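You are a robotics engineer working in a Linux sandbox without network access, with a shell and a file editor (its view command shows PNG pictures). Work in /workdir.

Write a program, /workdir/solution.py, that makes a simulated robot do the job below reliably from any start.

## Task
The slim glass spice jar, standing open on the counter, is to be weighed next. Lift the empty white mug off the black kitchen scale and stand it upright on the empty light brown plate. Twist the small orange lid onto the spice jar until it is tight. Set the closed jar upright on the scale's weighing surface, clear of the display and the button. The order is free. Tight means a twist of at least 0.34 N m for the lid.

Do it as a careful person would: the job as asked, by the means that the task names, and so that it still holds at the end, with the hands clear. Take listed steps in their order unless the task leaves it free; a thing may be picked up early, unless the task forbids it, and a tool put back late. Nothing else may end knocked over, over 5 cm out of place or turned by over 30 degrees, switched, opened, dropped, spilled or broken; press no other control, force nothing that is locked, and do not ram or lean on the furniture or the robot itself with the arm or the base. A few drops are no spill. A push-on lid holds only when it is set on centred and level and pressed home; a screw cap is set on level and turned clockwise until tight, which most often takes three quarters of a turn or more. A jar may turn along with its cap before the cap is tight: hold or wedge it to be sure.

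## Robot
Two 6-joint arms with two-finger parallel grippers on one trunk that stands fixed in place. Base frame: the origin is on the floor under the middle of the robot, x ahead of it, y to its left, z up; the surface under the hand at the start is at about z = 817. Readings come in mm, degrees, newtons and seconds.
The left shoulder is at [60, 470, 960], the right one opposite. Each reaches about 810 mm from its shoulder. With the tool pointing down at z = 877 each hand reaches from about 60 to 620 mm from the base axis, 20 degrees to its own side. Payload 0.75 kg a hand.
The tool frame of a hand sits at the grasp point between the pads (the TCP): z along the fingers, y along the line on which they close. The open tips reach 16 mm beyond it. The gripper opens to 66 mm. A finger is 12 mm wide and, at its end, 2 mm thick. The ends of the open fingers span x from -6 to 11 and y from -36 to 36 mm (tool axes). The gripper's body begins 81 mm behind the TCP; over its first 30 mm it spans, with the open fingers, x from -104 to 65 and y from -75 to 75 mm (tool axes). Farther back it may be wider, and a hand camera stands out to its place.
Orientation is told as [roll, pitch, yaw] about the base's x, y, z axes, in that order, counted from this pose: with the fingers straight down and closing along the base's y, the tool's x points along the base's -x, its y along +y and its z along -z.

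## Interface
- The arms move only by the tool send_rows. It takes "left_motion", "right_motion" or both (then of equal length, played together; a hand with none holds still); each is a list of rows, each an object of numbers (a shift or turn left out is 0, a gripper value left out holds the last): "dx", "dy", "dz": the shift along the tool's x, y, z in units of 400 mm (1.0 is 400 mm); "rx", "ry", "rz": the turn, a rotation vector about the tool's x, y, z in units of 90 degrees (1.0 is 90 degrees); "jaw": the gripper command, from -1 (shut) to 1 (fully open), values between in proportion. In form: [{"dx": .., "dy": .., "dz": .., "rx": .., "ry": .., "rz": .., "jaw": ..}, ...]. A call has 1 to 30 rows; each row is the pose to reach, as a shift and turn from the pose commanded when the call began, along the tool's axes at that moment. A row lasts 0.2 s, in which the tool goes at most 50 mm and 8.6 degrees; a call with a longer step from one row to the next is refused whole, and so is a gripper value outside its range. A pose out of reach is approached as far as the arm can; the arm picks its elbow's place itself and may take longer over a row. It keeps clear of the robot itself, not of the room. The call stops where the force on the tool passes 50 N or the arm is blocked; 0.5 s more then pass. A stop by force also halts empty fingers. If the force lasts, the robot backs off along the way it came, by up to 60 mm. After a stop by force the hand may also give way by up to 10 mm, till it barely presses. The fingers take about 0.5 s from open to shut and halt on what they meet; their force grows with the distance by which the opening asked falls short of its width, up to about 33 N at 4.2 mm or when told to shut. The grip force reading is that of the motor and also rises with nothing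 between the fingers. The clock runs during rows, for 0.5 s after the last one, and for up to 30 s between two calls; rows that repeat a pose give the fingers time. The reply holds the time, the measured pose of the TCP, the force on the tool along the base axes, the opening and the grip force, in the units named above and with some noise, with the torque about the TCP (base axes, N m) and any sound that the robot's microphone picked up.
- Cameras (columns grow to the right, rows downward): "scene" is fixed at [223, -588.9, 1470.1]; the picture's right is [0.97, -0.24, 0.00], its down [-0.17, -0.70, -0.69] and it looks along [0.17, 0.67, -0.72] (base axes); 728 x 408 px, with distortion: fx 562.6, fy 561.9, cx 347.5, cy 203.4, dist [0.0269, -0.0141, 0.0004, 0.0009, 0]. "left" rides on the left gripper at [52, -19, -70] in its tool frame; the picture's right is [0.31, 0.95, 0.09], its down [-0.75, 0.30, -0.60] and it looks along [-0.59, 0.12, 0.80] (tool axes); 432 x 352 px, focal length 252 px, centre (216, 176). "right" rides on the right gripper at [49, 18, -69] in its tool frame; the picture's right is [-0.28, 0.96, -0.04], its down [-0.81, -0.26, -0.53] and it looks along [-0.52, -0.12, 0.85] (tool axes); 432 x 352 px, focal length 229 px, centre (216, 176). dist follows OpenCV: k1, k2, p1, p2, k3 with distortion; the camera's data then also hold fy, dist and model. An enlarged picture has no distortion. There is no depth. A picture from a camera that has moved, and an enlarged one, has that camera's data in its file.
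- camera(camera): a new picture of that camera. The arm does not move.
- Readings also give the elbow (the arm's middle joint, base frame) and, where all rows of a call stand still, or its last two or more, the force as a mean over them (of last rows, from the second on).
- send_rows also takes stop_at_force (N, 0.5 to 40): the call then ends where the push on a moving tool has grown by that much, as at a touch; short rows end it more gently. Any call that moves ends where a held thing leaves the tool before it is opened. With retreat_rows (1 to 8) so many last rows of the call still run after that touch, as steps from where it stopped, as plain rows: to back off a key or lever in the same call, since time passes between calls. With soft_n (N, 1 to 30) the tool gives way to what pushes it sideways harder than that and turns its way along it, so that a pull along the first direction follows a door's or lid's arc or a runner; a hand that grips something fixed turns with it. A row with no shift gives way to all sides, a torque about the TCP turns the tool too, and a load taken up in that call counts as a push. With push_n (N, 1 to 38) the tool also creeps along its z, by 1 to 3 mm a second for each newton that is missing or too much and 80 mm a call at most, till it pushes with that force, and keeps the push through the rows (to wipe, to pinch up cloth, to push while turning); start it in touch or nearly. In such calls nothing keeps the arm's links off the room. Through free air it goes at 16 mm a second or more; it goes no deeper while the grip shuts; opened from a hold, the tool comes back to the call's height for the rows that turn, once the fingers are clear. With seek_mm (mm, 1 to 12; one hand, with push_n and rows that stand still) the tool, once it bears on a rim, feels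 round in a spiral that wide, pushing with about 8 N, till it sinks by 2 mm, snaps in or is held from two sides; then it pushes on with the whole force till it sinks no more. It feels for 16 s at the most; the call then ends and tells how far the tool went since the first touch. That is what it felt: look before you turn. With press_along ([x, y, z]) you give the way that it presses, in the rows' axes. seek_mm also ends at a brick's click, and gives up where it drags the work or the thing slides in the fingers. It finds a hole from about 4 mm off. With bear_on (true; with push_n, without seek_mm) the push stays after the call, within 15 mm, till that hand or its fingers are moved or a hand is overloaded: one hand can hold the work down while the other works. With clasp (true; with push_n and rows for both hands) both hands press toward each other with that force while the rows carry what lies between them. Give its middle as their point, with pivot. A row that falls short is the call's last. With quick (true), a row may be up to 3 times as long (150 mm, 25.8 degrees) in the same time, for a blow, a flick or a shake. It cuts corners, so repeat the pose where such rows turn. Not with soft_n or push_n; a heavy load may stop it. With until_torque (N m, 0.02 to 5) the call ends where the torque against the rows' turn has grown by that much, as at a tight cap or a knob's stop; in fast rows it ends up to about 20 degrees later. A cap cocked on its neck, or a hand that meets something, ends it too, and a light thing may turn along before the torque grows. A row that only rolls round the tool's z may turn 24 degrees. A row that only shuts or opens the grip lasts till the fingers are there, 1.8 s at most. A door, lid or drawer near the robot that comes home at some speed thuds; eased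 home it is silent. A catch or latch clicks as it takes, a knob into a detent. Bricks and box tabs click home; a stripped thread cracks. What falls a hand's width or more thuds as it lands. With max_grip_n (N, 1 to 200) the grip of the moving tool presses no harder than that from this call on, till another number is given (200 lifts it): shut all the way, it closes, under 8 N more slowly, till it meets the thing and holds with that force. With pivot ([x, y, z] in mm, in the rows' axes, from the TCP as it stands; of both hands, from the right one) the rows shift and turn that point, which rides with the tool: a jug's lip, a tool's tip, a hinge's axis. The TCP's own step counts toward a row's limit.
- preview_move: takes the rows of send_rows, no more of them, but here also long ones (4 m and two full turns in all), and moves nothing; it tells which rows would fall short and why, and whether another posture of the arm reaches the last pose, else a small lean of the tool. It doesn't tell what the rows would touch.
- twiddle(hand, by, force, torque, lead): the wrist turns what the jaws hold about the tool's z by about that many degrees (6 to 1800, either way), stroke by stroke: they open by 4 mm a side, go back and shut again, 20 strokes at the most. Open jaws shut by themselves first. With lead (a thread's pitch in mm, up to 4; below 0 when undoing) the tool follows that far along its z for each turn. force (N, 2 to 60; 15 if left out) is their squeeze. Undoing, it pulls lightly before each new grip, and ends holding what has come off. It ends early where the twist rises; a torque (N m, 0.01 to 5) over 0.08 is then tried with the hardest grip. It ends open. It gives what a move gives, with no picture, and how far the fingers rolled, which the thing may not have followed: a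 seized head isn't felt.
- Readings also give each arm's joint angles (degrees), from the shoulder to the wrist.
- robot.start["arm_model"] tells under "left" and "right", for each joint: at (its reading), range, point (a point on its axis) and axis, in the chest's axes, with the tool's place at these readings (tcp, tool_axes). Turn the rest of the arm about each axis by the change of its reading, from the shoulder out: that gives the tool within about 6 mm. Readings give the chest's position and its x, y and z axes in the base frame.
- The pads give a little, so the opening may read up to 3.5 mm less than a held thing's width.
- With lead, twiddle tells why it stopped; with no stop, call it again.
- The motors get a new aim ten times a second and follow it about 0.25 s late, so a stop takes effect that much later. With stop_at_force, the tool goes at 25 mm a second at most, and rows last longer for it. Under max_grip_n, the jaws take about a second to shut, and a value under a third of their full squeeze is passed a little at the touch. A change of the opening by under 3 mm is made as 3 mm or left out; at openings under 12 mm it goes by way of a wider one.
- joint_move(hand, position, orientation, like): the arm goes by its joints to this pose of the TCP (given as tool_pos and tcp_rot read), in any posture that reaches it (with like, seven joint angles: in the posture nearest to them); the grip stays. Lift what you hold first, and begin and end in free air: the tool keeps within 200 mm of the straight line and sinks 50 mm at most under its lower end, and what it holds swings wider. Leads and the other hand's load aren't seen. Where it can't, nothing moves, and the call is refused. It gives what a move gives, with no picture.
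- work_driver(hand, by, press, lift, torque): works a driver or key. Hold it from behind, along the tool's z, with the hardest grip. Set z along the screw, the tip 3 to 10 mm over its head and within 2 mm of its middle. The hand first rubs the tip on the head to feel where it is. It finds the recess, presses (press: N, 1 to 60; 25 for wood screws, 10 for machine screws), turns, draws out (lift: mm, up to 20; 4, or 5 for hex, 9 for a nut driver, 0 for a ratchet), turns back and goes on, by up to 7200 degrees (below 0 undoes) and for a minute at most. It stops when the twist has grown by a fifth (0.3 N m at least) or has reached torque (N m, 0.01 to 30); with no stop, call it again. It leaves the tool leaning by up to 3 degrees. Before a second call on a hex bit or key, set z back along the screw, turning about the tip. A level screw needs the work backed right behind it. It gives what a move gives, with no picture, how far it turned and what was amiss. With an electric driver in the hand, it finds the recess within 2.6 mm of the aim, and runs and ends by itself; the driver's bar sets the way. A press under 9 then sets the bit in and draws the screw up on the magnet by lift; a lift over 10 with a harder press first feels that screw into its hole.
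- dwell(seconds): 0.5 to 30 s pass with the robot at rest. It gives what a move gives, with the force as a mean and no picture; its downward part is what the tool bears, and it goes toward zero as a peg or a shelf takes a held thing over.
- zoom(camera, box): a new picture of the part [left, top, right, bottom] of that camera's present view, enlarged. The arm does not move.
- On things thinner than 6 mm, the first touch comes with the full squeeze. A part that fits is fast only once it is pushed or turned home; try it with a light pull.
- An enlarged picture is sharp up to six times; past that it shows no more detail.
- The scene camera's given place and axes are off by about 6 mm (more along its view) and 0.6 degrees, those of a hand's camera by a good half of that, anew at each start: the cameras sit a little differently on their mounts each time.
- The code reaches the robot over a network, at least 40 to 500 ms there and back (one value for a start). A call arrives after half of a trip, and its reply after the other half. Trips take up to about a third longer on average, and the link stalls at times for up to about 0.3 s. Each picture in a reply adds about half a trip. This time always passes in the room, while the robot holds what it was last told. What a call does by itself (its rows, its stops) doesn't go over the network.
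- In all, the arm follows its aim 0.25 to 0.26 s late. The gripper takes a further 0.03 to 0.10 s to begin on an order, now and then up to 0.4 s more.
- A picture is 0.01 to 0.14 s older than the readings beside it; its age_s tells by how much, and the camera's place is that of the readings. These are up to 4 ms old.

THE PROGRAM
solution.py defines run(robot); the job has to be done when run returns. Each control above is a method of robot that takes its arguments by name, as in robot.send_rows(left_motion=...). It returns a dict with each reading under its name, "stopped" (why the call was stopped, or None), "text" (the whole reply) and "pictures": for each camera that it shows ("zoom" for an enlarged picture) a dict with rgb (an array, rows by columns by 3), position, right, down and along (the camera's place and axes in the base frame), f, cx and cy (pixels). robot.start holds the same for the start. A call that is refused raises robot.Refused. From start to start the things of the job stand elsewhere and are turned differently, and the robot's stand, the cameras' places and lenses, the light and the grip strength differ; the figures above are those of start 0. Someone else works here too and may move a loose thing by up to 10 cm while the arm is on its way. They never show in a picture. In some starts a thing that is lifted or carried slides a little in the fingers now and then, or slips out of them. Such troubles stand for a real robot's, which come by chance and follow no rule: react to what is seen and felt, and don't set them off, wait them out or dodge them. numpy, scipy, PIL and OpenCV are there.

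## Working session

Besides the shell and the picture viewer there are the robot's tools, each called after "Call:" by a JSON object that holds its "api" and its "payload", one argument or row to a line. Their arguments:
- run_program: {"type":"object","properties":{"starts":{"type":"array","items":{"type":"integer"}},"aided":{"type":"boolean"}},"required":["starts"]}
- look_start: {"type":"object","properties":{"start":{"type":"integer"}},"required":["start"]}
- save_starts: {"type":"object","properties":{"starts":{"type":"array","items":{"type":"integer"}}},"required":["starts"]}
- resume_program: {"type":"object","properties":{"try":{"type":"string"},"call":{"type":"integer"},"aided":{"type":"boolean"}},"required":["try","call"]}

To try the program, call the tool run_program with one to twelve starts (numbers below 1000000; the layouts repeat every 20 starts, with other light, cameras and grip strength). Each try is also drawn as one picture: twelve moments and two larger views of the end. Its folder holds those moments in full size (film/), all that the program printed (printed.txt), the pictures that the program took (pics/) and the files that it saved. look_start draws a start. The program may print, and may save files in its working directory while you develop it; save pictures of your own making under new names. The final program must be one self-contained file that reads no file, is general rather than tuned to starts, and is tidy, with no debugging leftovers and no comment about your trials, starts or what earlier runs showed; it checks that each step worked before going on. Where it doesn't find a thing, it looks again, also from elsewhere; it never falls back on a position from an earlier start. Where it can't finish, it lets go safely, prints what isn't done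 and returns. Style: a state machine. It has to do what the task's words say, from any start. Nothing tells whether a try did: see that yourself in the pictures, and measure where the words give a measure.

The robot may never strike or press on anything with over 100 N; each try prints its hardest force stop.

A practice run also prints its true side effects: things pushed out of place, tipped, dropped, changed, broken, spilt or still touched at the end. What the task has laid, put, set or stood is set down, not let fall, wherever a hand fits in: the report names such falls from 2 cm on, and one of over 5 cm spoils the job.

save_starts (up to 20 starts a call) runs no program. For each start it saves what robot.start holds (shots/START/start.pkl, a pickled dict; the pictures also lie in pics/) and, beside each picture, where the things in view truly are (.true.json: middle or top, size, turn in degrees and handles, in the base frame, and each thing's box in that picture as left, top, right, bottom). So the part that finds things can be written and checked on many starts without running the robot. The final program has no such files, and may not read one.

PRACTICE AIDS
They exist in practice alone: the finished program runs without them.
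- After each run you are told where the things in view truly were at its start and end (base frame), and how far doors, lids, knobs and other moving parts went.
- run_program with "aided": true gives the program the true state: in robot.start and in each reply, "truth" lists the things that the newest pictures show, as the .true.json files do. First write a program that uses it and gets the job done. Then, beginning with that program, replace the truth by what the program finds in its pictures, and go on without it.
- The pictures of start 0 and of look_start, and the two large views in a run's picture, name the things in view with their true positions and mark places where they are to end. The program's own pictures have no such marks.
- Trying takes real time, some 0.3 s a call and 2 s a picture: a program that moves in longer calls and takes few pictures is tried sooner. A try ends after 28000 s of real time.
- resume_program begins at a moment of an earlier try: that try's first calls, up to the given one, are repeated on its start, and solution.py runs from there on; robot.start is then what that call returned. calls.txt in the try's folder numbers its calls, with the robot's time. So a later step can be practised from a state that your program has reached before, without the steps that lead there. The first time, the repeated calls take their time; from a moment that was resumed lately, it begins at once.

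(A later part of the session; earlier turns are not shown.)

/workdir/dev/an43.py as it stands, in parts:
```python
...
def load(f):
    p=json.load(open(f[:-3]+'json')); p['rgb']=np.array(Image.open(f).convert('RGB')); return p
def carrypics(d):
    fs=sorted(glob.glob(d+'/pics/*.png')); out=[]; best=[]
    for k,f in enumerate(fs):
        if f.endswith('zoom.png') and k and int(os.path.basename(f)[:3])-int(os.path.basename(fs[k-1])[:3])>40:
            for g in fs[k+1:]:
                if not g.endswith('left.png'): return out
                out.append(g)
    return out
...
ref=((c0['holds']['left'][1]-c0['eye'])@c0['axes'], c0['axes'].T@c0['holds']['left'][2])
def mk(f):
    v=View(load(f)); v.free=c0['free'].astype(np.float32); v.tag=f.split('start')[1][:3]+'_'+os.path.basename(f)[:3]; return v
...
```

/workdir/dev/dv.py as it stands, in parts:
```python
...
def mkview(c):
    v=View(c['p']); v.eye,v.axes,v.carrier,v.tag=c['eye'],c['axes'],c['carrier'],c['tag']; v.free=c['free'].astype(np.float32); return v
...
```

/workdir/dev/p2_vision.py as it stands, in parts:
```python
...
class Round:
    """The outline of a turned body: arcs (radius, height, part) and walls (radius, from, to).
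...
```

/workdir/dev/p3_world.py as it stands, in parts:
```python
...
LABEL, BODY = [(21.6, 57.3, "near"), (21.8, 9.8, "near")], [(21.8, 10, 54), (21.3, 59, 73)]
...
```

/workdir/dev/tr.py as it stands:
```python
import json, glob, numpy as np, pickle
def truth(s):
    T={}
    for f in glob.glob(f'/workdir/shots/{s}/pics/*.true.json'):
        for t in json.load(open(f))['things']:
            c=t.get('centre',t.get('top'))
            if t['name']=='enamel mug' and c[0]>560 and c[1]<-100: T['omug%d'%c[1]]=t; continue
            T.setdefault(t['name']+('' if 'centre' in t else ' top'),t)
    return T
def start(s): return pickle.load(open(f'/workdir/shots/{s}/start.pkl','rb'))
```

```bash
cd /workdir && sed -n 520,640p dev/p4_job.py; cat dev/p2_vision.py
```

```text
    def hold_jar(self):
        """The left hand takes the jar from the side and holds it on the counter."""
        arm, world = self.left, self.world

        def stations(foot):
            if not self.jar_grip(foot):
                raise Trouble("the jar cannot be held where it stands")
            place, axes = self.jar_grip(foot)
            heading = heading_of(axes[:, 2])
            return [(foot - 130 * level(heading) + 150 * UP, attitude(heading, 60)),
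                    (place - 100 * axes[:, 2], attitude(heading, JAR_DIP + 10)), (place - 45 * axes[:, 2], axes)]

        self.approach(arm, "jar", stations)
        axes = attitude(heading_of(arm.pose()[1][:, 2]), JAR_DIP)
        arm.move(world.foot("jar") + JAR_GRIP_HEIGHT * UP - axes @ [PAD_MIDDLE, 0, JAR_DEPTH], axes, 1.2, step=10)
        self.grip(arm, "jar", world.foot("jar"), 2 * JAR_RADIUS)
        if self.tight:
            return self.place_jar
        arm.relax(0.0)
        world.expect("jar", world.foot("jar"), 2.0)
        world.look(arm.side)
        self.holds[arm].locate(world.foot("jar"), np.eye(3))
        return self.take_lid if world.jar_state == "open" else self.tighten

    def take_lid(self):
        """The right hand takes the lid from above."""
        arm, world = self.right, self.world

        def stations(foot):
            place, axes = self.top_grip("lid", foot + 10 * UP)
            return [(self.height(place + axes @ [25, 0, -100], 146), axes), (place - 28 * axes[:, 2], axes)]

        self.approach(arm, "lid", stations)
        axes = arm.pose()[1]
        axes = turn(swing(axes[:, 1], unit(axes[:, 1] * [1, 1, 0]))) @ axes
        arm.move(world.foot("lid") + 10 * UP - axes @ [PAD_MIDDLE, 0, 11], axes, 1.2, step=8, width=56)
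        self.grip(arm, "lid", world.foot("lid"), 2 * LID_RADIUS)
        world.away.add("lid")
        return self.seat_lid

    def seat_lid(self):
        """Sets the lid on the jar's neck; it is seated if it comes to rest as low as the thread."""
        arm, world, hold = self.right, self.world, self.holds[self.right]
        for _ in range(4):
            place, axes = hold.hand_for(world.foot("jar") + 125 * UP, hold.levelled(attitude(self.stroke_heading())))
            self.travel(arm, place + 45 * axes[:, 1], axes)
            self.watch(arm)
            world.look(arm.side)
            place, axes = hold.hand_for(world.foot("jar") + LID_ON_THREAD * UP, hold.levelled(axes))
            trace('hover', self)
            self.hook_on(world.foot("jar") + JAR_HEIGHT * UP, axes)
            if self.lower(arm, np.r_[arm.pose()[0][:2], place[2]], axes) < 5:
                trace('seated', self)
                world.jar_state, self.turned, self.firm_strokes = "closed", 0.0, 0
                self.holds[self.left].locate(hold.pose()[0] - LID_ON_THREAD * UP, np.eye(3))
                arm.relax(0.0)
                return self.tighten
            arm.relax()
            arm.move(place + 36 * UP, axes, 3.0, step=8)
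        raise Trouble("the lid does not go down on the neck")

    def tighten(self):
        """One stroke. The lid is tight once it has borne a high twist, or the twist asked for in three strokes running."""
        arm = self.right
        if self.turned > MOST_TURN:
            raise Trouble("the lid does not get tight")
        if self.turned or arm not in self.holds or arm.pose()[1][2, 2] > -0.999:
            self.regrip_lid(self.stroke_heading())
        twist = self.stroke()
        self.firm_strokes = self.firm_strokes + 1 if twist > TIGHT else 0
        bound = twist >= TIGHTEN_TO or self.firm_strokes >= 3
        self.tight = bound and (self.turned > LEAST_TURN or (self.backed_off and self.firm_strokes > 1))
        trace('tight' if self.tight else 'stroke', self, self.torques)
        if self.left.width < self.holds[self.left].width - 1.5:
            return self.recover
        if not self.tight:
            return self.back_off_lid if bound and self.firm_strokes > 1 else self.tighten
        print(f"The lid is tight: it bore {twist:.2f} N m after {self.turned:.0f} degrees.")
        self.left.relax()
        self.let_go(arm)
        self.rest(arm)
        return self.place_jar

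    def back_off_lid(self):
        """Undoes a lid that has bound too early, so that it finds the start of the thread anew."""
        self.backed_off, self.firm_strokes = True, 0
        while self.turned > -10:
            self.regrip_lid(self.stroke_heading() - STROKE)
            for _ in range(5):
                self.twist(-STROKE / 5)
        return self.tighten

    def place_jar(self):
        """Carries the closed jar over the weighing surface and stands it there."""
        self.world.look_closely(self.world.foot("scale"), 210, ["scale"])
        self.carry_over(self.left, "scale")
        self.straighten(self.left, self.place_on("scale"))
        self.set_down(self.left, self.place_on("scale"))
        self.look_over(self.left, "scale", "jar")
        trace('end', self)
        return self.inspect

    def recover(self):
        """Frees both hands for a new look at everything."""
        self.free_hands()
        self.left.anchor()
        self.right.anchor()
        return self.inspect

    def give_up(self):
        """Frees both hands and takes them away."""
        self.free_hands()
        self.rest(self.right)
        self.rest(self.left)


def run(robot):
    Job(robot).run()


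EDGE_STEP = 4.0


def sample(image, pixels):
    """Bilinear samples of an image; zero outside it."""
    flat = np.clip(pixels.reshape(-1, 2), -9.0, 9999.0).astype(np.float32)
    rows = -(-len(flat) // 1024)
    values = cv2.remap(image, np.resize(flat, (rows, 1024, 2)), None, cv2.INTER_LINEAR)
    return values.reshape((-1,) + image.shape[2:])[:len(flat)].reshape(pixels.shape[:-1] + image.shape[2:])


class View:
    """One picture with its lens, its camera's place (eye, axes) and, per pixel, how far the sight is free."""

    def __init__(self, picture):
        self.rgb = np.asarray(picture["rgb"], np.float32) / 255.0
        self.lab = cv2.cvtColor(self.rgb, cv2.COLOR_RGB2Lab)
        self.focal = np.array([picture["f"], picture.get("fy", picture["f"])])
        self.centre = np.array([picture["cx"], picture["cy"]]) - 0.5
        self.distortion = picture.get("dist")
        self.eye = np.array(picture["position"], float)
        self.axes = orthonormal(np.column_stack([picture["right"], picture["down"], picture["along"]]))
        self.free = np.zeros(self.rgb.shape[:2], np.float32)
        self.free[3:-3, 3:-3] = 2500.0
        self.slopes, self.fields = {}, {}

    def project(self, points):
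        v = (points - self.eye) @ self.axes
        flat = np.clip(v[..., :2] / np.maximum(v[..., 2:], 1e-3), -1.6, 1.6)
        if self.distortion is not None:
            k1, k2, p1, p2, k3 = self.distortion
            x, y = flat[..., :1], flat[..., 1:]
            r2 = np.minimum(x * x + y * y, 1.0)
            flat = flat * (1 + r2 * (k1 + r2 * (k2 + r2 * k3)) + 2 * p1 * y + 2 * p2 * x) + r2 * [p2, p1]
        return self.centre + self.focal * flat

    def trace(self, points, tangents):
        """Pixels and unit normals of points on an outline."""
        pixels = self.project(points)
        return pixels, unit(self.project(points + tangents) - pixels)[..., ::-1] * [1, -1]

    def zoom_at(self, points):
        """Pixels per mm."""
        return self.focal[0] / np.maximum((points - self.eye) @ self.axes[:, 2], 20.0)

    def hide(self, points, margin=0):
        """Marks what lies behind the hull of some points as hidden."""
        points = points[(points - self.eye) @ self.axes[:, 2] > 5.0]
        if len(points):
            hull = cv2.convexHull(self.project(points).round().astype(np.int32))
            cover, distance = self.free.copy(), float(np.linalg.norm(points - self.eye, axis=1).min())
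            cv2.fillConvexPoly(cover, hull, distance)
            cv2.polylines(cover, [hull], True, distance, 2 * margin + 1)
            self.free = np.minimum(self.free, cover)

    def shows(self, points, pixels):
        return sample(self.free, pixels) > np.linalg.norm(points - self.eye, axis=-1)

    def slope(self, blur):
        """The colour gradients along columns and rows, scaled to the height of a step."""
        if blur not in self.slopes:
            soft = cv2.GaussianBlur(self.lab, (0, 0), blur)
            self.slopes[blur] = [cv2.Sobel(soft, -1, *order, scale=np.hypot(blur, 0.9) / 3.2) for order in ((1, 0), (0, 1))]
        return self.slopes[blur]

    def edge_field(self, blur):
        """Per pixel the edge's doubled direction, of length up to 1."""
        if blur not in self.fields:
            gx, gy = self.slope(blur)
            xx, yy, xy = (gx * gx).sum(2), (gy * gy).sum(2), (gx * gy).sum(2)
            self.fields[blur] = np.dstack([xx - yy, 2 * xy]) / (xx + yy + EDGE_STEP ** 2)[..., None]
        return self.fields[blur]

    def edges(self, pixels, normals, reach, blur):
        """How far along each normal the best edge lies, and how clear it is (0 to 1)."""
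        steps = np.linspace(-reach, reach, 25)
        line = pixels[:, None] + normals[:, None] * steps[:, None]
        gx, gy = (sample(g, line) for g in self.slope(blur))
        nx, ny = normals[:, None, :1], normals[:, None, 1:]
        across = np.linalg.norm(gx * nx + gy * ny, axis=2)
        along = np.linalg.norm(gx * ny - gy * nx, axis=2)[:, 1:-1]
        left, mid, right = across[:, :-2], across[:, 1:-1], across[:, 2:]
        clear = np.clip((mid ** 2 - 3 * along ** 2) / (mid ** 2 + EDGE_STEP ** 2), 0, 1) * (mid > left) * (mid >= right)
        pick = np.arange(len(pixels)), (clear * mid ** 0.3 * np.exp(-(steps[1:-1] / reach) ** 2)).argmax(1)
        nudge = 0.5 * (right[pick] - left[pick]) / np.maximum(2 * mid[pick] - left[pick] - right[pick], 1e-6)
        return steps[1:-1][pick[1]] + np.clip(nudge, -0.5, 0.5) * (steps[1] - steps[0]), clear[pick]


class Round:
    """The outline of a turned body: arcs (radius, height, part) and walls (radius, from, to).

    With `bead`, each arc is the spine of a bead of that radius, and both its edges count.
    """

    PARTS = {"near": [0], "far": [1], "all": [2, 3], "front": [2]}

    def __init__(self, arcs, walls, step, bead=0.0):
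        rows = []
        for radius, height, part in arcs:
            count = int(np.pi * radius / step)
            rows += [(radius, height, half, t, bulge) for half in self.PARTS[part] for bulge in {bead, -bead}
                     for t in (np.arange(count) + 0.5) / count * 2 - 1]
        for radius, low, high in walls:
            rows += [(radius, z, 4, t, 0) for z in np.linspace(low, high, int((high - low) / step) + 2) for t in (-1, 1)]
        self.r, self.z, self.kind, self.t, self.bulge = np.array(rows).T
        self.radius, self.middle = self.r.max(), self.z.mean() * UP

    def outline(self, eyes):
        """Points, tangents and weights of the outline as seen from places in the body's axes."""
        away = np.linalg.norm(eyes[:, :2], axis=1)[:, None] + 1e-6
        edge = np.where((self.kind == 2) | (self.kind == 3), np.pi / 2, np.arccos(np.minimum(self.r / away, 1.0)))
        far, wall = self.kind % 2 == 1, self.kind == 4
        span = np.where(far, np.pi - edge, edge)
        angle = np.arctan2(eyes[:, 1:2], eyes[:, :1]) + np.pi * far + self.t * span
        cos, sin = np.cos(angle), np.sin(angle)
        points = np.stack([self.r * cos, self.r * sin, np.broadcast_to(self.z, cos.shape)], -1)
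        tangents = np.stack([-sin * ~wall, cos * ~wall, np.broadcast_to(self.t * wall, cos.shape)], -1)
        if self.bulge.any():
            points = points + self.bulge[:, None] * unit(np.cross(tangents, points - eyes[:, None]))
        weights = 1e-6 + np.where(wall, np.sin(edge) * away / np.hypot(away, eyes[:, 2:] - self.z), span * 2 / np.pi)
        return points, tangents, weights


class Drawn:
    """An outline made of fixed lines."""

    def __init__(self, lines, step):
        points, tangents = [], []
        for line in lines:
            line = np.array(line, float)
            run = np.r_[0, np.cumsum(np.linalg.norm(np.diff(line, axis=0), axis=1))]
            count = int(run[-1] / step) + 1
            at = (np.arange(count) + 0.5) / count * run[-1]
            here, ahead = (np.column_stack([np.interp(s, run, c) for c in line.T]) for s in (at, at + 0.01))
            points.append(here)
            tangents.append(unit(ahead - here))
        self.points, self.tangents = np.vstack(points), np.vstack(tangents)
        self.middle = self.points[:, 2].mean() * UP
        self.radius = np.linalg.norm(self.points - self.middle, axis=1).mean()

    def outline(self, eyes):
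        return self.points[None], self.tangents[None], np.ones((len(eyes), len(self.points)))


class Sighting:
    """An outline fitted to the edges in a view. It may shift, and turn about its own axes by `play` degrees."""

    def __init__(self, view, shape, foot, axes, play=(0, 0, 0), rise=10.0, reach=4.0):
        self.view, self.shape, self.axes = view, shape, axes
        self.middle = foot + axes @ shape.middle
        zoom = view.zoom_at(self.middle)
        self.grain = max(0.6, 0.45 * zoom)
        prior = np.diag(1.0 / np.r_[50.0, 50.0, rise, np.maximum(play, 1e-3)] ** 2)
        moved = np.zeros(6)
        widest = max(3.0, reach * zoom)
        for width in np.r_[np.geomspace(widest, 3 * self.grain, 5), 3 * self.grain]:
            self.measure(width)
            step = np.zeros(6)
            for _ in range(4):
                miss = self.gaps - self.jacobian @ step
                trust = self.weights * self.clear / (1 + (3 * miss / width) ** 2) ** 2 * (3 / width) ** 2 / 4
                self.information = self.jacobian.T @ (self.jacobian * trust[:, None])
                step = np.linalg.solve(self.information + prior, self.jacobian.T @ (trust * self.gaps) - prior @ moved)
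            moved += step
            self.middle, self.axes = self.middle + step[:3], self.axes @ turn(step[3:])
        self.measure(3 * self.grain)
        self.hits = self.clear * np.exp(-0.5 * (self.gaps / self.grain) ** 2)
        self.quality = self.hits @ self.weights / (self.weights.sum() + 1e-6)
        self.merit = self.quality * self.shown ** 0.3

    @property
    def foot(self):
        return self.middle - self.axes @ self.shape.middle

    def measure(self, width):
        view = self.view
        points, tangents, weights = (a[0] for a in self.shape.outline(((view.eye - self.foot) @ self.axes)[None]))
        points = self.foot + points @ self.axes.T
        self.pixels, normals = view.trace(points, tangents @ self.axes.T)
        self.weights = weights * view.shows(points, self.pixels)
        self.shown = self.weights.sum() / weights.sum()
        self.gaps, self.clear = view.edges(self.pixels, normals, width, 0.6 if width < 5 else 1.2)
        motions = list(np.eye(3)) + [np.cross(np.radians(a), points - self.middle) for a in self.axes.T]
        self.jacobian = np.column_stack([((view.project(points + 0.1 * m) - self.pixels) * normals).sum(1) / 0.1
                                         for m in motions])
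```

```bash
cd /workdir && cat dev/an43.py; cat dev/an45.py; cat dev/an48.py; cat dev/ed.py; cat runs/032_start134/printed.txt
```

```text
# held-jar sightings on the pictures of final-build runs (camera-relative pose from the first picture of the carry)
from dv import *
import json,os,re
from PIL import Image
def load(f):
    p=json.load(open(f[:-3]+'json')); p['rgb']=np.array(Image.open(f).convert('RGB')); return p
def carrypics(d):
    fs=sorted(glob.glob(d+'/pics/*.png')); out=[]; best=[]
    for k,f in enumerate(fs):
        if f.endswith('zoom.png') and k and int(os.path.basename(f)[:3])-int(os.path.basename(fs[k-1])[:3])>40:
            for g in fs[k+1:]:
                if not g.endswith('left.png'): return out
                out.append(g)
    return out
c0=[c for c in views('025_start84') if c['cam']=='left' and c['holds'].get('left',[0])[0]=='jar' and c['state']=='closed'][0]
ref=((c0['holds']['left'][1]-c0['eye'])@c0['axes'], c0['axes'].T@c0['holds']['left'][2])
def mk(f):
    v=View(load(f)); v.free=c0['free'].astype(np.float32); v.tag=f.split('start')[1][:3]+'_'+os.path.basename(f)[:3]; return v
if __name__=='__main__':
    ims=[]
    for d in sys.argv[1:]:
        rel=ref
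        for k,f in enumerate(carrypics(d)):
            v=mk(f); w=bare(dict(counter=820,state='closed'))
            foot,axes=v.eye+v.axes@rel[0],v.axes@rel[1]
            s=w.sight_held(v,'jar',foot,axes)
            print(v.tag,'eye z',v.eye[2]-820, 'NONE' if not s else ('q%.2f sh%.2f'%(s.quality,s.shown),s.foot-foot,round(angle_between(s.axes[:,2],axes[:,2]))))
            if s and (k==0 or max(np.linalg.norm(s.foot-foot),angle_between(s.axes[:,2],axes[:,2]))>6): rel=((s.foot-v.eye)@v.axes,v.axes.T@s.axes)
            im=draw(v,[s] if s else []); cv2.putText(im,v.tag,(2,12),0,.4,(0,255,255),1); ims.append(im)
    while len(ims)%4: ims.append(ims[0]*0)
    cv2.imwrite('/workdir/tmp/v.png',np.vstack([np.hstack(ims[i:i+4]) for i in range(0,len(ims),4)]))
from an43 import *
from multiprocessing import Pool
cv2.setNumThreads(1)
CAP=[(19.0, 102.2, "near"), (19.4, 85.5, "near"), (20.0, 0.5, "near")]
V={'label':Round(LABEL+CAP,BODY+[(19.3,88,99)],3.5),'bare':JAR_SHAPES['closed','beside']}
items=[]
for f in sorted(glob.glob('/workdir/tmp/views/02*.pkl')):
    cs=[c for c in pickle.load(open(f,'rb')) if c['cam']=='left' and c['holds'].get('left',[0])[0]=='jar' and c['state']=='closed' and 'jar' in c['away']]
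    if not cs: continue
    rel=((cs[0]['holds']['left'][1]-cs[0]['eye'])@cs[0]['axes'],cs[0]['axes'].T@cs[0]['holds']['left'][2])
    dz=(cs[0]['holds']['left'][1]-cs[0]['true']['jar'][0])
    if '024_start73' in f: dz[2]-=35
    if '024_start76' in f: dz[2]-=32.5
    for c in cs[1::2] if not('024_start7' in f and f[-5] in '36') else cs:
        foot=c['eye']+c['axes']@rel[0]
        items.append((c['tag'],mkview(c),foot,c['axes']@rel[1],(c['true']['jar'][0]+dz-foot)[2],c['counter']))
for k,f in enumerate(carrypics('../runs/026_start110')):
    v=mk(f); items.append((v.tag,v,v.eye+v.axes@ref[0]+[3,-5,7],v.axes@ref[1],0 if k<2 else -35 if k<6 else -41,818))
def one(it):
    tag,v,foot,axes,true,counter=it; o=[]
    for n,sh in V.items():
        JAR_SHAPES['closed','beside']=sh
        s=bare(dict(counter=counter,state='closed')).sight_held(v,'jar',foot,axes)
        o.append((s.quality,(s.foot-foot)[2]-true,angle_between(s.axes[:,2],axes[:,2])) if s else (0,99,0))
    return o
R=np.array(Pool(2).map(one,items))
print(len(R),list(V))
for p in (0,5,25,50): print('q',p,np.percentile(R[:,:,0],p,axis=0)*100)
for p in (50,90,98,100): print('dz',p,np.percentile(abs(R[:,:,1]),p,axis=0),'tilt',np.percentile(abs(R[:,:,2]),p,axis=0))
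for it,r in zip(items,R):
    if it[0][:3]=='110' or abs(r[:,1]).max()>4 or r[:,2].max()>4: print(it[0],'%.0f'%it[4],*['| q%.0f %5.1f %2.0f'%(100*a,b,c) for a,b,c in r])
# per final-build run: camera heights while the mug and the jar are carried (a rise means a slide), and the last look at the scale
import sys,glob,json,os,cv2,numpy as np
ims=[]
for d in sorted(glob.glob('/workdir/runs/%s_start*'%sys.argv[1])):
    fs=sorted(glob.glob(d+'/pics/*.png')); runs=[[]]
    for f in fs:
        if f.endswith('left.png'): runs[-1].append(f)
        elif runs[-1]: runs.append([])
    z=lambda f:json.load(open(f[:-3]+'json'))['position'][2]
    n=lambda f:int(os.path.basename(f)[:3])
    k=max(range(1,len(runs)-(not runs[-1])),key=lambda k:n(runs[k][0])-n(runs[k-1][-1]))
    mug=[r for r in runs[:k] if len(r)>7][0]
    print(d[-3:],'mug',*['%.0f'%(z(f)-z(mug[-1])) for f in mug[5:]],'| jar',*['%.0f'%(z(f)-z(runs[k-1][-1])) for f in runs[k]])
    im=cv2.resize(cv2.imread(runs[k+1][0]),None,fx=.8,fy=.8); cv2.putText(im,d[-3:],(2,14),0,.5,(0,255,255),2); ims.append(im)
while len(ims)%5: ims.append(ims[0]*0)
cv2.imwrite('/workdir/tmp/v.png',np.vstack([np.hstack(ims[i:i+5]) for i in range(0,len(ims),5)]))
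def sub(f,a,b):
    s=open(f).read(); assert s.count(a)==1,(f,a,s.count(a)); open(f,'w').write(s.replace(a,b))
def between(f,a,b,new):
    s=open(f).read(); assert s.count(a)==1,(f,a,s.count(a)); i=s.index(a); j=s.index(b,i+1); open(f,'w').write(s[:i]+new+s[j:])
P1,P2,P3,P4=('/workdir/dev/'+n for n in('p1_motion.py','p2_vision.py','p3_world.py','p4_job.py'))
The lid is tight: it bore 0.67 N m after 276 degrees.
place_jar: nothing bears the jar
inspect: the jar is nowhere to be seen
inspect: the jar is nowhere to be seen
inspect: the jar is nowhere to be seen
inspect: the jar is nowhere to be seen
inspect: the jar is nowhere to be seen
inspect: the jar is nowhere to be seen
inspect: the jar is nowhere to be seen
Not done: set the jar on the scale
```

```bash
cd /workdir/dev && export OMP_NUM_THREADS=1 && cat dv.py | head -60; python an43.py ../runs/032_start134; ls ../runs/032_start134/pics | grep png | tr '\n' ' '
```

```text
import sys, pickle, glob
sys.path.insert(0,'/workdir/dev')
exec(open('/workdir/dev/p1_motion.py').read()+open('/workdir/dev/p2_vision.py').read()+open(__import__('os').environ.get('P3','/workdir/dev/p3_world.py')).read())
from mont import mont
from tr import truth, start
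np.set_printoptions(precision=1, suppress=True, linewidth=200)
STARTS=(20,21,22,23,24,25,26,28,29,32,34,35)
def log(s,run='013'): return pickle.load(open(f'/workdir/runs/{run}_start{s}/log.pkl','rb'))
def feet(T):
    o={}
    for n,k in (('plate','plate'),('scale','kitchen scale'),('mug','enamel mug'),('jar','spice jar'),('lid','lid')):
        if k in T:
            t=T[k]; o[n]=(np.r_[t['centre'][:2],t['foot_top_z'][0]]-(16*level(t['yaw']) if n=='mug' else 0), t['yaw']+90*(n=='scale'))
    return o
def alltruth(s):
    T=truth(s%20); T.update(truth(s%20+20)); return T
def note(T,r):
    for t in r.get('truth') or []:
        if 'centre' in t and not(t['name']=='enamel mug' and t['centre'][0]>565 and t['centre'][1]<-125): T[t['name']]=t
def draw(v,S,k=1):
    im=cv2.resize((v.rgb[:,:,::-1]*255*(.6+.4*(v.free[...,None]>2000))).astype(np.uint8),None,fx=k,fy=k,interpolation=cv2.INTER_CUBIC)
    for s in S:
        for p,h,w in zip(s.pixels,s.hits,s.weights):
            if w>0: cv2.circle(im,tuple(((p+.5)*k-.5).round().astype(int).tolist()),1,(0,255,0) if h>.5 else (255,0,255),-1)
    return im

class Replay:
    def __init__(s,L): s.L=L; s.reading=L[0][2]; s.next=None
    def call(s,name,**kw): return s.next
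    def shots(s):
        s.next=s.L[0][2]; yield 0,'scene',None
        for i,(n,kw,r) in enumerate(s.L):
            if 'left_tool_pos' in r: s.reading=r
            if n in('camera','zoom'): s.next=r; yield i,kw['camera'],kw.get('box')
def calviews():
    for s,i,cam,p,pose,free,F in pickle.load(open('/workdir/tmp/cal.pkl','rb')):
        v=View(p); v.eye,v.axes=pose; v.free=free.astype(np.float32); v.tag=f'{s}_{i}{cam[0]}'; v.s,v.i,v.cam=s,i,cam; yield v,F
def crop(v,point,half,px=200,S=()):
    c=v.project(point); h=half*v.zoom_at(point); k=px/2/h
    A=np.array([[k,0,px/2-k*c[0]],[0,k,px/2-k*c[1]]]); im=cv2.warpAffine((v.rgb[:,:,::-1]*255).astype(np.uint8),A,(px,px),flags=cv2.INTER_CUBIC)
    for s in S:
        for p,hh,w in zip(s.pixels,s.hits,s.weights):
            if w>0: cv2.circle(im,tuple((A@np.r_[p,1]).round().astype(int).tolist()),1,(0,255,0) if hh>.5 else (255,0,255),-1)
    cv2.putText(im,getattr(v,'tag',''),(2,12),0,.4,(0,255,255),1); return im
def views(pat='*'):
    for f in sorted(glob.glob(f'/workdir/tmp/views/{pat}.pkl')):
        for c in pickle.load(open(f,'rb')): yield c
def mkview(c):
    v=View(c['p']); v.eye,v.axes,v.carrier,v.tag=c['eye'],c['axes'],c['carrier'],c['tag']; v.free=c['free'].astype(np.float32); return v
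def bare(c):
    w=World.__new__(World); w.values=np.array([c['counter']]); w.height=np.array([0]); w.jar_state=c['state']; return w
134_230 eye z 75.5 ('q0.66 sh0.76', array([ -1.8,   3.5, -11.7]), 9)
134_232 eye z 75.89999999999998 ('q0.62 sh0.76', array([-0.3, -0. ,  0. ]), 0)
134_234 eye z 77.89999999999998 ('q0.62 sh0.76', array([ 1. , -0.6, -3.8]), 3)
134_236 eye z 77.20000000000005 ('q0.71 sh0.57', array([  1. ,   1. , -30.1]), 4)
134_238 eye z 76.60000000000002 ('q0.70 sh0.57', array([-0.1, -0.1,  0. ]), 0)
134_240 eye z 106.20000000000005 ('q0.66 sh0.57', array([0.1, 0.1, 0. ]), 0)
134_243 eye z 106.60000000000002 ('q0.67 sh0.57', array([ 0.6, -0.5,  0.1]), 1)
134_245 eye z 107.20000000000005 ('q0.69 sh0.57', array([-0.5, -0.2, -0.1]), 0)
134_247 eye z 107.5 ('q0.65 sh0.57', array([ 1.3, -1.4,  0.3]), 3)
134_249 eye z 106.89999999999998 ('q0.64 sh0.57', array([ 0.3, -0.5,  0.1]), 1)
000_left.png 000_right.png 000_scene.png 003_scene.png 004_zoom.png 006_zoom.png 007_zoom.png 011_right.png 013_right.png 016_right.png 020_left.png 022_left.png 025_left.png 027_left.png 029_left.png 035_left.png 038_left.png 040_left.png 042_left.png 045_left.png 047_left.png 049_left.png 052_left.png 054_left.png 056_left.png 057_zoom.png 074_left.png 078_scene.png 079_zoom.png 080_scene.png 085_right.png 089_left.png 091_left.png 093_left.png 099_left.png 102_right.png 104_right.png 110_right.png 111_right.png 129_right.png 130_right.png 228_zoom.png 230_left.png 232_left.png 234_left.png 236_left.png 238_left.png 240_left.png 243_left.png 245_left.png 247_left.png 249_left.png 250_zoom.png 287_scene.png 288_zoom.png 289_scene.png 293_right.png 295_right.png 297_right.png 301_left.png 303_left.png 305_left.png 318_scene.png 319_scene.png 323_right.png 325_right.png 327_right.png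 331_left.png 333_left.png 335_left.png 347_scene.png 348_scene.png 352_right.png 354_right.png 356_right.png 360_left.png 362_left.png 364_left.png 376_scene.png 377_scene.png 381_right.png 383_right.png 385_right.png 388_left.png 391_left.png 393_left.png 405_scene.png 406_scene.png 410_right.png 412_right.png 414_right.png 417_left.png 419_left.png 422_left.png 434_scene.png 435_scene.png 439_right.png 441_right.png 443_right.png 446_left.png 448_left.png 451_left.png 463_scene.png 464_scene.png 468_right.png 470_right.png 472_right.png 475_left.png 477_left.png 479_left.png 
```

```bash
cd /workdir && cat dev/p1_motion.py
```

```text
"""Moves the mug from the scale to the plate, screws the lid onto the spice jar, and sets the jar on the scale.

Arm moves an arm; View and Sighting fit the things' outlines to pictures; World keeps the things' places together
with the errors of the cameras and joints; Job is the state machine:

    survey -> choose -> calibrate -> choose
              choose -> take_mug -> place_mug -> inspect -> choose
              choose -> shift_jar -> inspect -> choose
              choose -> hold_jar -> take_lid -> seat_lid -> tighten (<-> back_off_lid) -> place_jar -> inspect -> choose
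    any state in trouble -> recover -> inspect, and after too many setbacks -> give_up

Lengths are in mm, angles in degrees and torques in N m. A thing's "foot" is the middle of its underside.
"""
from contextlib import suppress

import cv2
import numpy as np
from scipy.linalg import block_diag
from scipy.spatial.transform import Rotation

UP = np.array([0.0, 0.0, 1.0])
TOOL_DOWN = np.diag([-1.0, 1.0, -1.0])
JAW_OPEN = 66.0
TIP = 16.0


class Trouble(Exception):
    """A step did not work out."""


def unit(v):
    return v / (np.linalg.norm(v, axis=-1, keepdims=True) + 1e-12)


def turn(degrees):
    """Rotation matrix of a rotation vector in degrees."""
    return cv2.Rodrigues(np.radians(np.asarray(degrees, float)))[0]


def turn_vector(matrix):
    return Rotation.from_matrix(matrix).as_rotvec(degrees=True)


def swing(a, b):
    """The smallest rotation vector that takes direction a to direction b."""
    axis = np.cross(a, b)
    return unit(axis) * np.degrees(np.arctan2(np.linalg.norm(axis), a @ b))


def angle_between(a, b):
    return np.linalg.norm(swing(a, b))


def level(heading):
    return np.array([np.cos(np.radians(heading)), np.sin(np.radians(heading)), 0.0])


def heading_of(v):
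    return np.degrees(np.arctan2(v[1], v[0]))


def wrap(angle):
    return (angle + 180.0) % 360.0 - 180.0


def attitude(heading, dip=90.0):
    """Tool axes with the fingers pointing along a heading, dipped below level, closing level."""
    z = level(heading) * np.cos(np.radians(dip)) - UP * np.sin(np.radians(dip))
    y = level(heading + 90.0)
    return np.column_stack([np.cross(y, z), y, z])


def orthonormal(matrix):
    u, _, v = np.linalg.svd(matrix)
    return u @ v


class Arm:
    """Moves one arm in true coordinates, allowing for its joints' offsets and friction."""

    JOINTS = [0, 1, 3, 4, 5, 6]
    SLACK = np.array([[-0.15, -0.3, -0.55, -0.1, -0.2, -0.12], [0.15, 0.6, 0.15, 0.1, 0.08, 0.12]])
    SLACK_BY_LOAD = np.array([[0.0, 0.25, 0.0, 0.2, 0.16, 0.0], [0.0, 0.1, 0.0, 0.2, 0.16, 0.0]])

    def __init__(self, link, side):
        self.link, self.side = link, side
        start = link.reading
        model = start["arm_model"][side]
        chest = orthonormal(np.array(start["chest axes"]).T)
        origin = np.array(start["chest position"])
        self.at = np.array(model["at"])[self.JOINTS]
        self.limits = np.array(model["range"])[self.JOINTS]
        self.points = np.array(model["point"])[self.JOINTS] @ chest.T + origin
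        self.axes = unit(np.array(model["axis"])[self.JOINTS]) @ chest.T
        self.tcp = chest @ model["tcp"] + origin
        self.tool_axes = chest @ orthonormal(np.array(model["tool_axes"]).T)
        self.shoulder = self.points[1]
        self.hand_length = np.linalg.norm(self.tcp - self.points[4])
        self.upper_arm, self.forearm = (np.linalg.norm(self.points[2] - self.points[j]) for j in (1, 4))
        self.span = 0.98 * (self.upper_arm + self.forearm)
        self.stoop = angle_between(UP, self.points[2] - self.shoulder) + self.limits[1, 1] - self.at[1]
        self.errors, self.slack_learnt = np.zeros(12), np.zeros((2, 6))
        self.aim = self.read_pose()

    def reading(self, name):
        return np.array(self.link.reading[f"{self.side}_{name}"], float)

    @property
    def width(self):
        return float(self.reading("grip_width"))

    def read_pose(self):
        spin = Rotation.from_euler("xyz", self.reading("tcp_rot"), degrees=True).as_matrix()
        return self.reading("tool_pos"), spin @ TOOL_DOWN

    def joints(self):
        return self.solve(*self.read_pose(), self.reading("joint angles")[self.JOINTS])[0]

    def error_terms(self, q):
        """The matrix that gives the joints' errors from their offsets and their sag under the hand's weight."""
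        return np.hstack([np.eye(6), -np.diag(self.forward(q)[2][2])])

    def true_joints(self):
        q = self.joints()
        return q + self.error_terms(q) @ self.errors

    def pose(self):
        return self.forward(self.true_joints())[:2]

    def forward(self, q):
        """TCP position, tool axes and Jacobian (mm and degrees per degree)."""
        spin, shift = np.eye(3), np.zeros(3)
        axes, points = np.empty((6, 3)), np.empty((6, 3))
        for j in range(6):
            axes[j], points[j] = spin @ self.axes[j], spin @ self.points[j] + shift
            spin = spin @ turn(self.axes[j] * (q[j] - self.at[j]))
            shift = points[j] - spin @ self.points[j]
        place = spin @ self.tcp + shift
        jacobian = np.vstack([np.radians(np.cross(axes, place - points)).T, axes.T])
        return place, spin @ self.tool_axes, jacobian

    def solve(self, place, axes, seed):
        """Joint angles near the seed for a pose, and whether the arm can take them."""
        q = np.array(seed, float)
        for _ in range(25):
            p, m, jacobian = self.forward(q)
            error = np.r_[place - p, turn_vector(axes @ m.T)]
            if np.abs(error).max() < 0.01:
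                return q, bool(np.all((q > self.limits[:, 0] + 2) & (q < self.limits[:, 1] - 2)))
            step = np.linalg.solve(jacobian.T @ jacobian + 1e-4 * np.eye(6), jacobian.T @ error)
            q += step * min(1.0, 20.0 / np.abs(step).max())
        return q, False

    def plan(self, place, axes, step):
        """True joint angles along a straight line to a pose."""
        start = self.true_joints()
        p0, m0, _ = self.forward(start)
        lean = swing(m0[:, 2], axes[:, 2])
        roll = turn_vector((turn(lean) @ m0).T @ axes)[2]
        for roll in (roll, roll - np.copysign(360.0, roll)):
            count = int(max(np.linalg.norm(place - p0) / step, np.hypot(np.linalg.norm(lean), roll) / 6.5)) + 1
            path = [start]
            for f in np.arange(1, count + 1) / count:
                q, reached = self.solve(p0 + f * (place - p0), turn(f * lean) @ m0 @ turn(f * roll * UP), path[-1])
                if not reached:
                    break
                path.append(q)
            else:
                return path
        raise Trouble(f"the {self.side} arm cannot reach {np.round(place)}")

    def reaches(self, place, axes):
        """Whether the arm can take a pose with its elbow and wrist well bent and its joints off their stops."""
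        wrist = place - self.hand_length * axes[:, 2] - self.shoulder
        distance, toward = np.linalg.norm(wrist), heading_of(wrist)
        if distance > self.span:
            return False
        bend = np.arccos((self.upper_arm ** 2 + distance ** 2 - self.forearm ** 2) / (2 * self.upper_arm * distance))
        stoop = angle_between(UP, wrist) - np.degrees(bend)
        elbow = self.upper_arm * attitude(toward, stoop - 90)[:, 2]
        return (stoop < self.stoop - 5 and 18 < angle_between(wrist - elbow, axes[:, 2]) < 120
                and abs(wrap(heading_of(axes[:, 1]) - 90 - toward)) < 163)

    def nearest(self, place, axes):
        """The place itself, or the next one at its height toward the shoulder that is within reach."""
        wrist = place - self.hand_length * axes[:, 2] - self.shoulder
        excess = np.linalg.norm(wrist[:2]) - np.sqrt(self.span ** 2 - wrist[2] ** 2)
        return place - max(excess, 0.0) * unit(wrist * [1, 1, 0])

    def anchor(self):
        """Starts afresh: commands the present pose outright, so that the pose from which rows count is known exactly."""
        self.aim, self.slack_learnt = self.read_pose(), np.zeros((2, 6))
        with suppress(Trouble):
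            self.link.call("joint_move", hand=self.side, position=self.reading("tool_pos").tolist(),
                           orientation=self.reading("tcp_rot").tolist(), like=self.reading("joint angles").tolist())

    def lead(self):
        """How far the joints' command lies ahead of their readings."""
        q = self.joints()
        place, axes, jacobian = self.forward(q)
        error = np.r_[self.aim[0] - place, turn_vector(self.aim[1] @ axes.T)]
        return np.linalg.solve(jacobian.T @ jacobian + 1e-3 * np.eye(6), jacobian.T @ error)

    def slack(self, q):
        """The leads below and above which the joints begin to move; they shift with the joints' load."""
        return self.slack_learnt + self.SLACK + self.SLACK_BY_LOAD * self.forward(q)[2][2]

    def send(self, poses, width=None, **options):
        """Plays commanded poses, split into rows and calls that the robot takes."""
        fine, last = [], self.aim
        for place, axes in poses:
            spin = turn_vector(last[1].T @ axes)
            count = int(max(np.linalg.norm(place - last[0]) / 45.0, np.linalg.norm(spin) / 8.2)) + 1
            fine += [(last[0] + (place - last[0]) * k / count, last[1] @ turn(spin * k / count))
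                     for k in range(1, count + 1)]
            last = (place, axes)
        for first in range(0, len(fine), 20):
            p0, m0 = self.aim
            rows = []
            for place, axes in fine[first:first + 20]:
                values = np.r_[m0.T @ (place - p0) / 400.0, turn_vector(m0.T @ axes) / 90.0]
                rows.append(dict(zip(("dx", "dy", "dz", "rx", "ry", "rz"), values.tolist())))
                if width is not None:
                    rows[-1]["jaw"] = float(np.clip(2.0 * width / JAW_OPEN - 1.0, -1.0, 1.0))
            reply = self.link.call("send_rows", **{f"{self.side}_motion": rows}, **options)
            self.aim = place, axes
            if reply["stopped"]:
                self.anchor()
                return reply["stopped"]
        return None

    def follow(self, path, width=None, settle=0):
        """Runs along true joint angles, leading each joint the way it moves, and then rests for some rows."""
        lead, poses = self.lead(), []
        creeping = not settle and np.abs(path[-1] - path[0])[:3].max() < 8.0
        for before, q in zip(path, path[1:]):
            low, high = self.slack(q)
            if creeping:
                low, high = np.minimum(low, lead), np.maximum(high, lead)
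            lead = np.select([q - before > 0.03, q - before < -0.03], [high, low], np.clip(lead, low, high))
            poses.append(self.forward(q - self.error_terms(q - self.errors[:6]) @ self.errors + lead)[:2])
        stopped = self.send(poses + poses[-1:] * settle, width)
        if stopped:
            raise Trouble(f"the {self.side} arm was stopped: {stopped}")

    def move(self, place, axes, within=None, step=30.0, width=None):
        """Goes straight to a pose; with `within`, it comes to rest there within so many mm."""
        self.follow(self.plan(place, axes, step), width, 2 if within else 0)
        if within:
            self.home_in(place, axes, within)

    def home_in(self, place, axes, within):
        """Trims the joints till the hand is within so many mm of a pose."""
        for _ in range(8):
            p, m = self.pose()
            trace('trim', self, p - place, within)
            off, askew = np.linalg.norm((p - place) * [1, 1, 0.6]), np.linalg.norm(turn_vector(m.T @ axes))
            if off < within and askew < 1 + within / 2:
                break
            self.trim(self.solve(place, axes, self.true_joints())[0], within)

    def trim(self, goal, within):
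        """Moves the joints that are off their goal, and learns their slack from where they stop."""
        q = self.true_joints()
        lever = np.linalg.norm(self.forward(q)[2], axis=0)
        error = np.where(np.abs(goal - q) > np.maximum(0.4 * within / lever, 0.04), goal - q, 0.0)
        self.follow([q, q + error], settle=1)
        left = goal - self.true_joints()
        stuck = left * error > 0.7 * error ** 2
        change = np.where(stuck, np.sign(error) * np.clip(np.abs(error), 0.12, 0.5), np.clip(0.7 * left, -0.3, 0.3))
        self.slack_learnt = np.clip(self.slack_learnt + change * [error < 0, error > 0], -1.6, 1.6)

    def relax(self, sink=None):
        """Takes off whatever push the arm exerts; with `sink`, the hand would go so many mm down if it were free."""
        q = self.joints()
        low, high = self.slack(q)
        lead = (low + high) / 2
        if sink is not None:
            lead[1] = high[1] - sink / self.forward(q)[2][2, 1]
        self.send([self.forward(q + lead)[:2]])

    def jaws(self, width):
        """Sets the opening; the fingers shut with their full squeeze."""
        self.send([self.aim], width, max_grip_n=200.0)


class Link:
    """The line to the robot; keeps the newest readings."""

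    def __init__(self, robot):
        self.robot, self.reading = robot, robot.start

    def call(self, name, **arguments):
        try:
            reply = getattr(self.robot, name)(**arguments)
        except self.robot.Refused as refusal:
            raise Trouble(f"{name} was refused: {refusal}") from refusal
        if "left_tool_pos" in reply:
            self.reading = reply
        return reply
```

View /workdir/tmp/v.png

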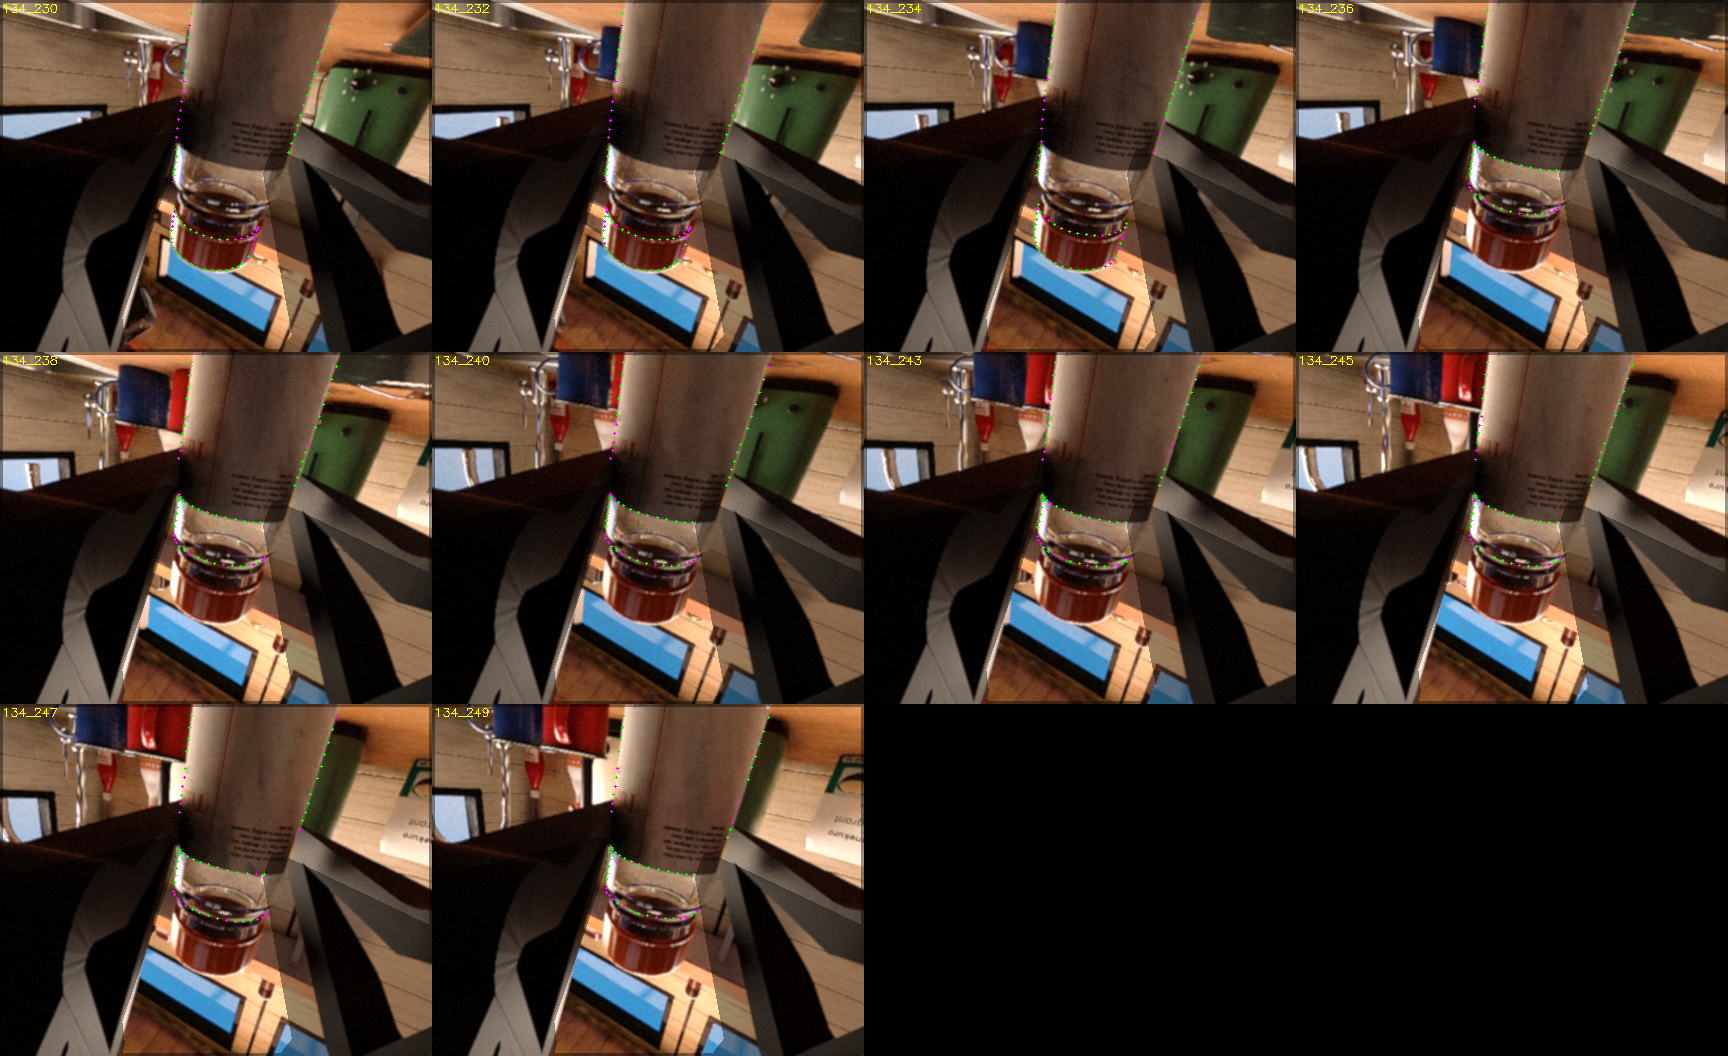

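```bash
cd /workdir/dev && export OMP_NUM_THREADS=1 && cat > held.py <<'EOF'
from an43 import *
from multiprocessing import Pool
cv2.setNumThreads(1)
CAP=[(19.0, 102.2, "near"), (19.4, 85.5, "near"), (20.0, 0.5, "near")]
LAB=Round(LABEL+CAP,BODY+[(19.3,88,99)],3.5); BARE=Round(CAP,BODY+[(19.3,88,99)],3.5)
def build():
    items=[]
    for f in sorted(glob.glob('/workdir/tmp/views/02*.pkl')):
        cs=[c for c in pickle.load(open(f,'rb')) if c['cam']=='left' and c['holds'].get('left',[0])[0]=='jar' and c['state']=='closed' and 'jar' in c['away']]
        if not cs: continue
        rel=((cs[0]['holds']['left'][1]-cs[0]['eye'])@cs[0]['axes'],cs[0]['axes'].T@cs[0]['holds']['left'][2])
        dz=(cs[0]['holds']['left'][1]-cs[0]['true']['jar'][0])
        if '024_start73' in f: dz[2]-=35
        if '024_start76' in f: dz[2]-=32.5
        for c in cs[1::2] if not('024_start7' in f and f[-5] in '36') else cs:
            foot=c['eye']+c['axes']@rel[0]
            items.append((c['tag'],mkview(c),foot,c['axes']@rel[1],(c['true']['jar'][0]+dz-foot)[2],c['counter']))
    for k,f in enumerate(carrypics('../runs/026_start110')):
        v=mk(f); items.append((v.tag,v,v.eye+v.axes@ref[0]+[3,-5,7],v.axes@ref[1],0 if k<2 else -35 if k<6 else -41,818))
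    return items
if __name__=='__main__':
    # first and last carry picture of each final run
    ims=[]
    for d in sorted(glob.glob('../runs/026_start*')+glob.glob('../runs/03[12]_start*')):
        fs=carrypics(d)
        if not fs: print(d,'none'); continue
        a,b=(cv2.resize(cv2.imread(f)[:,130:330],None,fx=.62,fy=.62) for f in (fs[0],fs[-1]))
        im=np.hstack([a,b,a[:,:6]*0+255]); im=(255*(im/255)**.75).astype(np.uint8); cv2.putText(im,d[-3:],(2,14),0,.5,(0,255,255),2); ims.append(im)
    while len(ims)%6: ims.append(ims[0]*0)
    cv2.imwrite('/workdir/tmp/v.png',np.vstack([np.hstack(ims[i:i+6]) for i in range(0,len(ims),6)]))
EOF
python held.py
```

```text
(no output)
```

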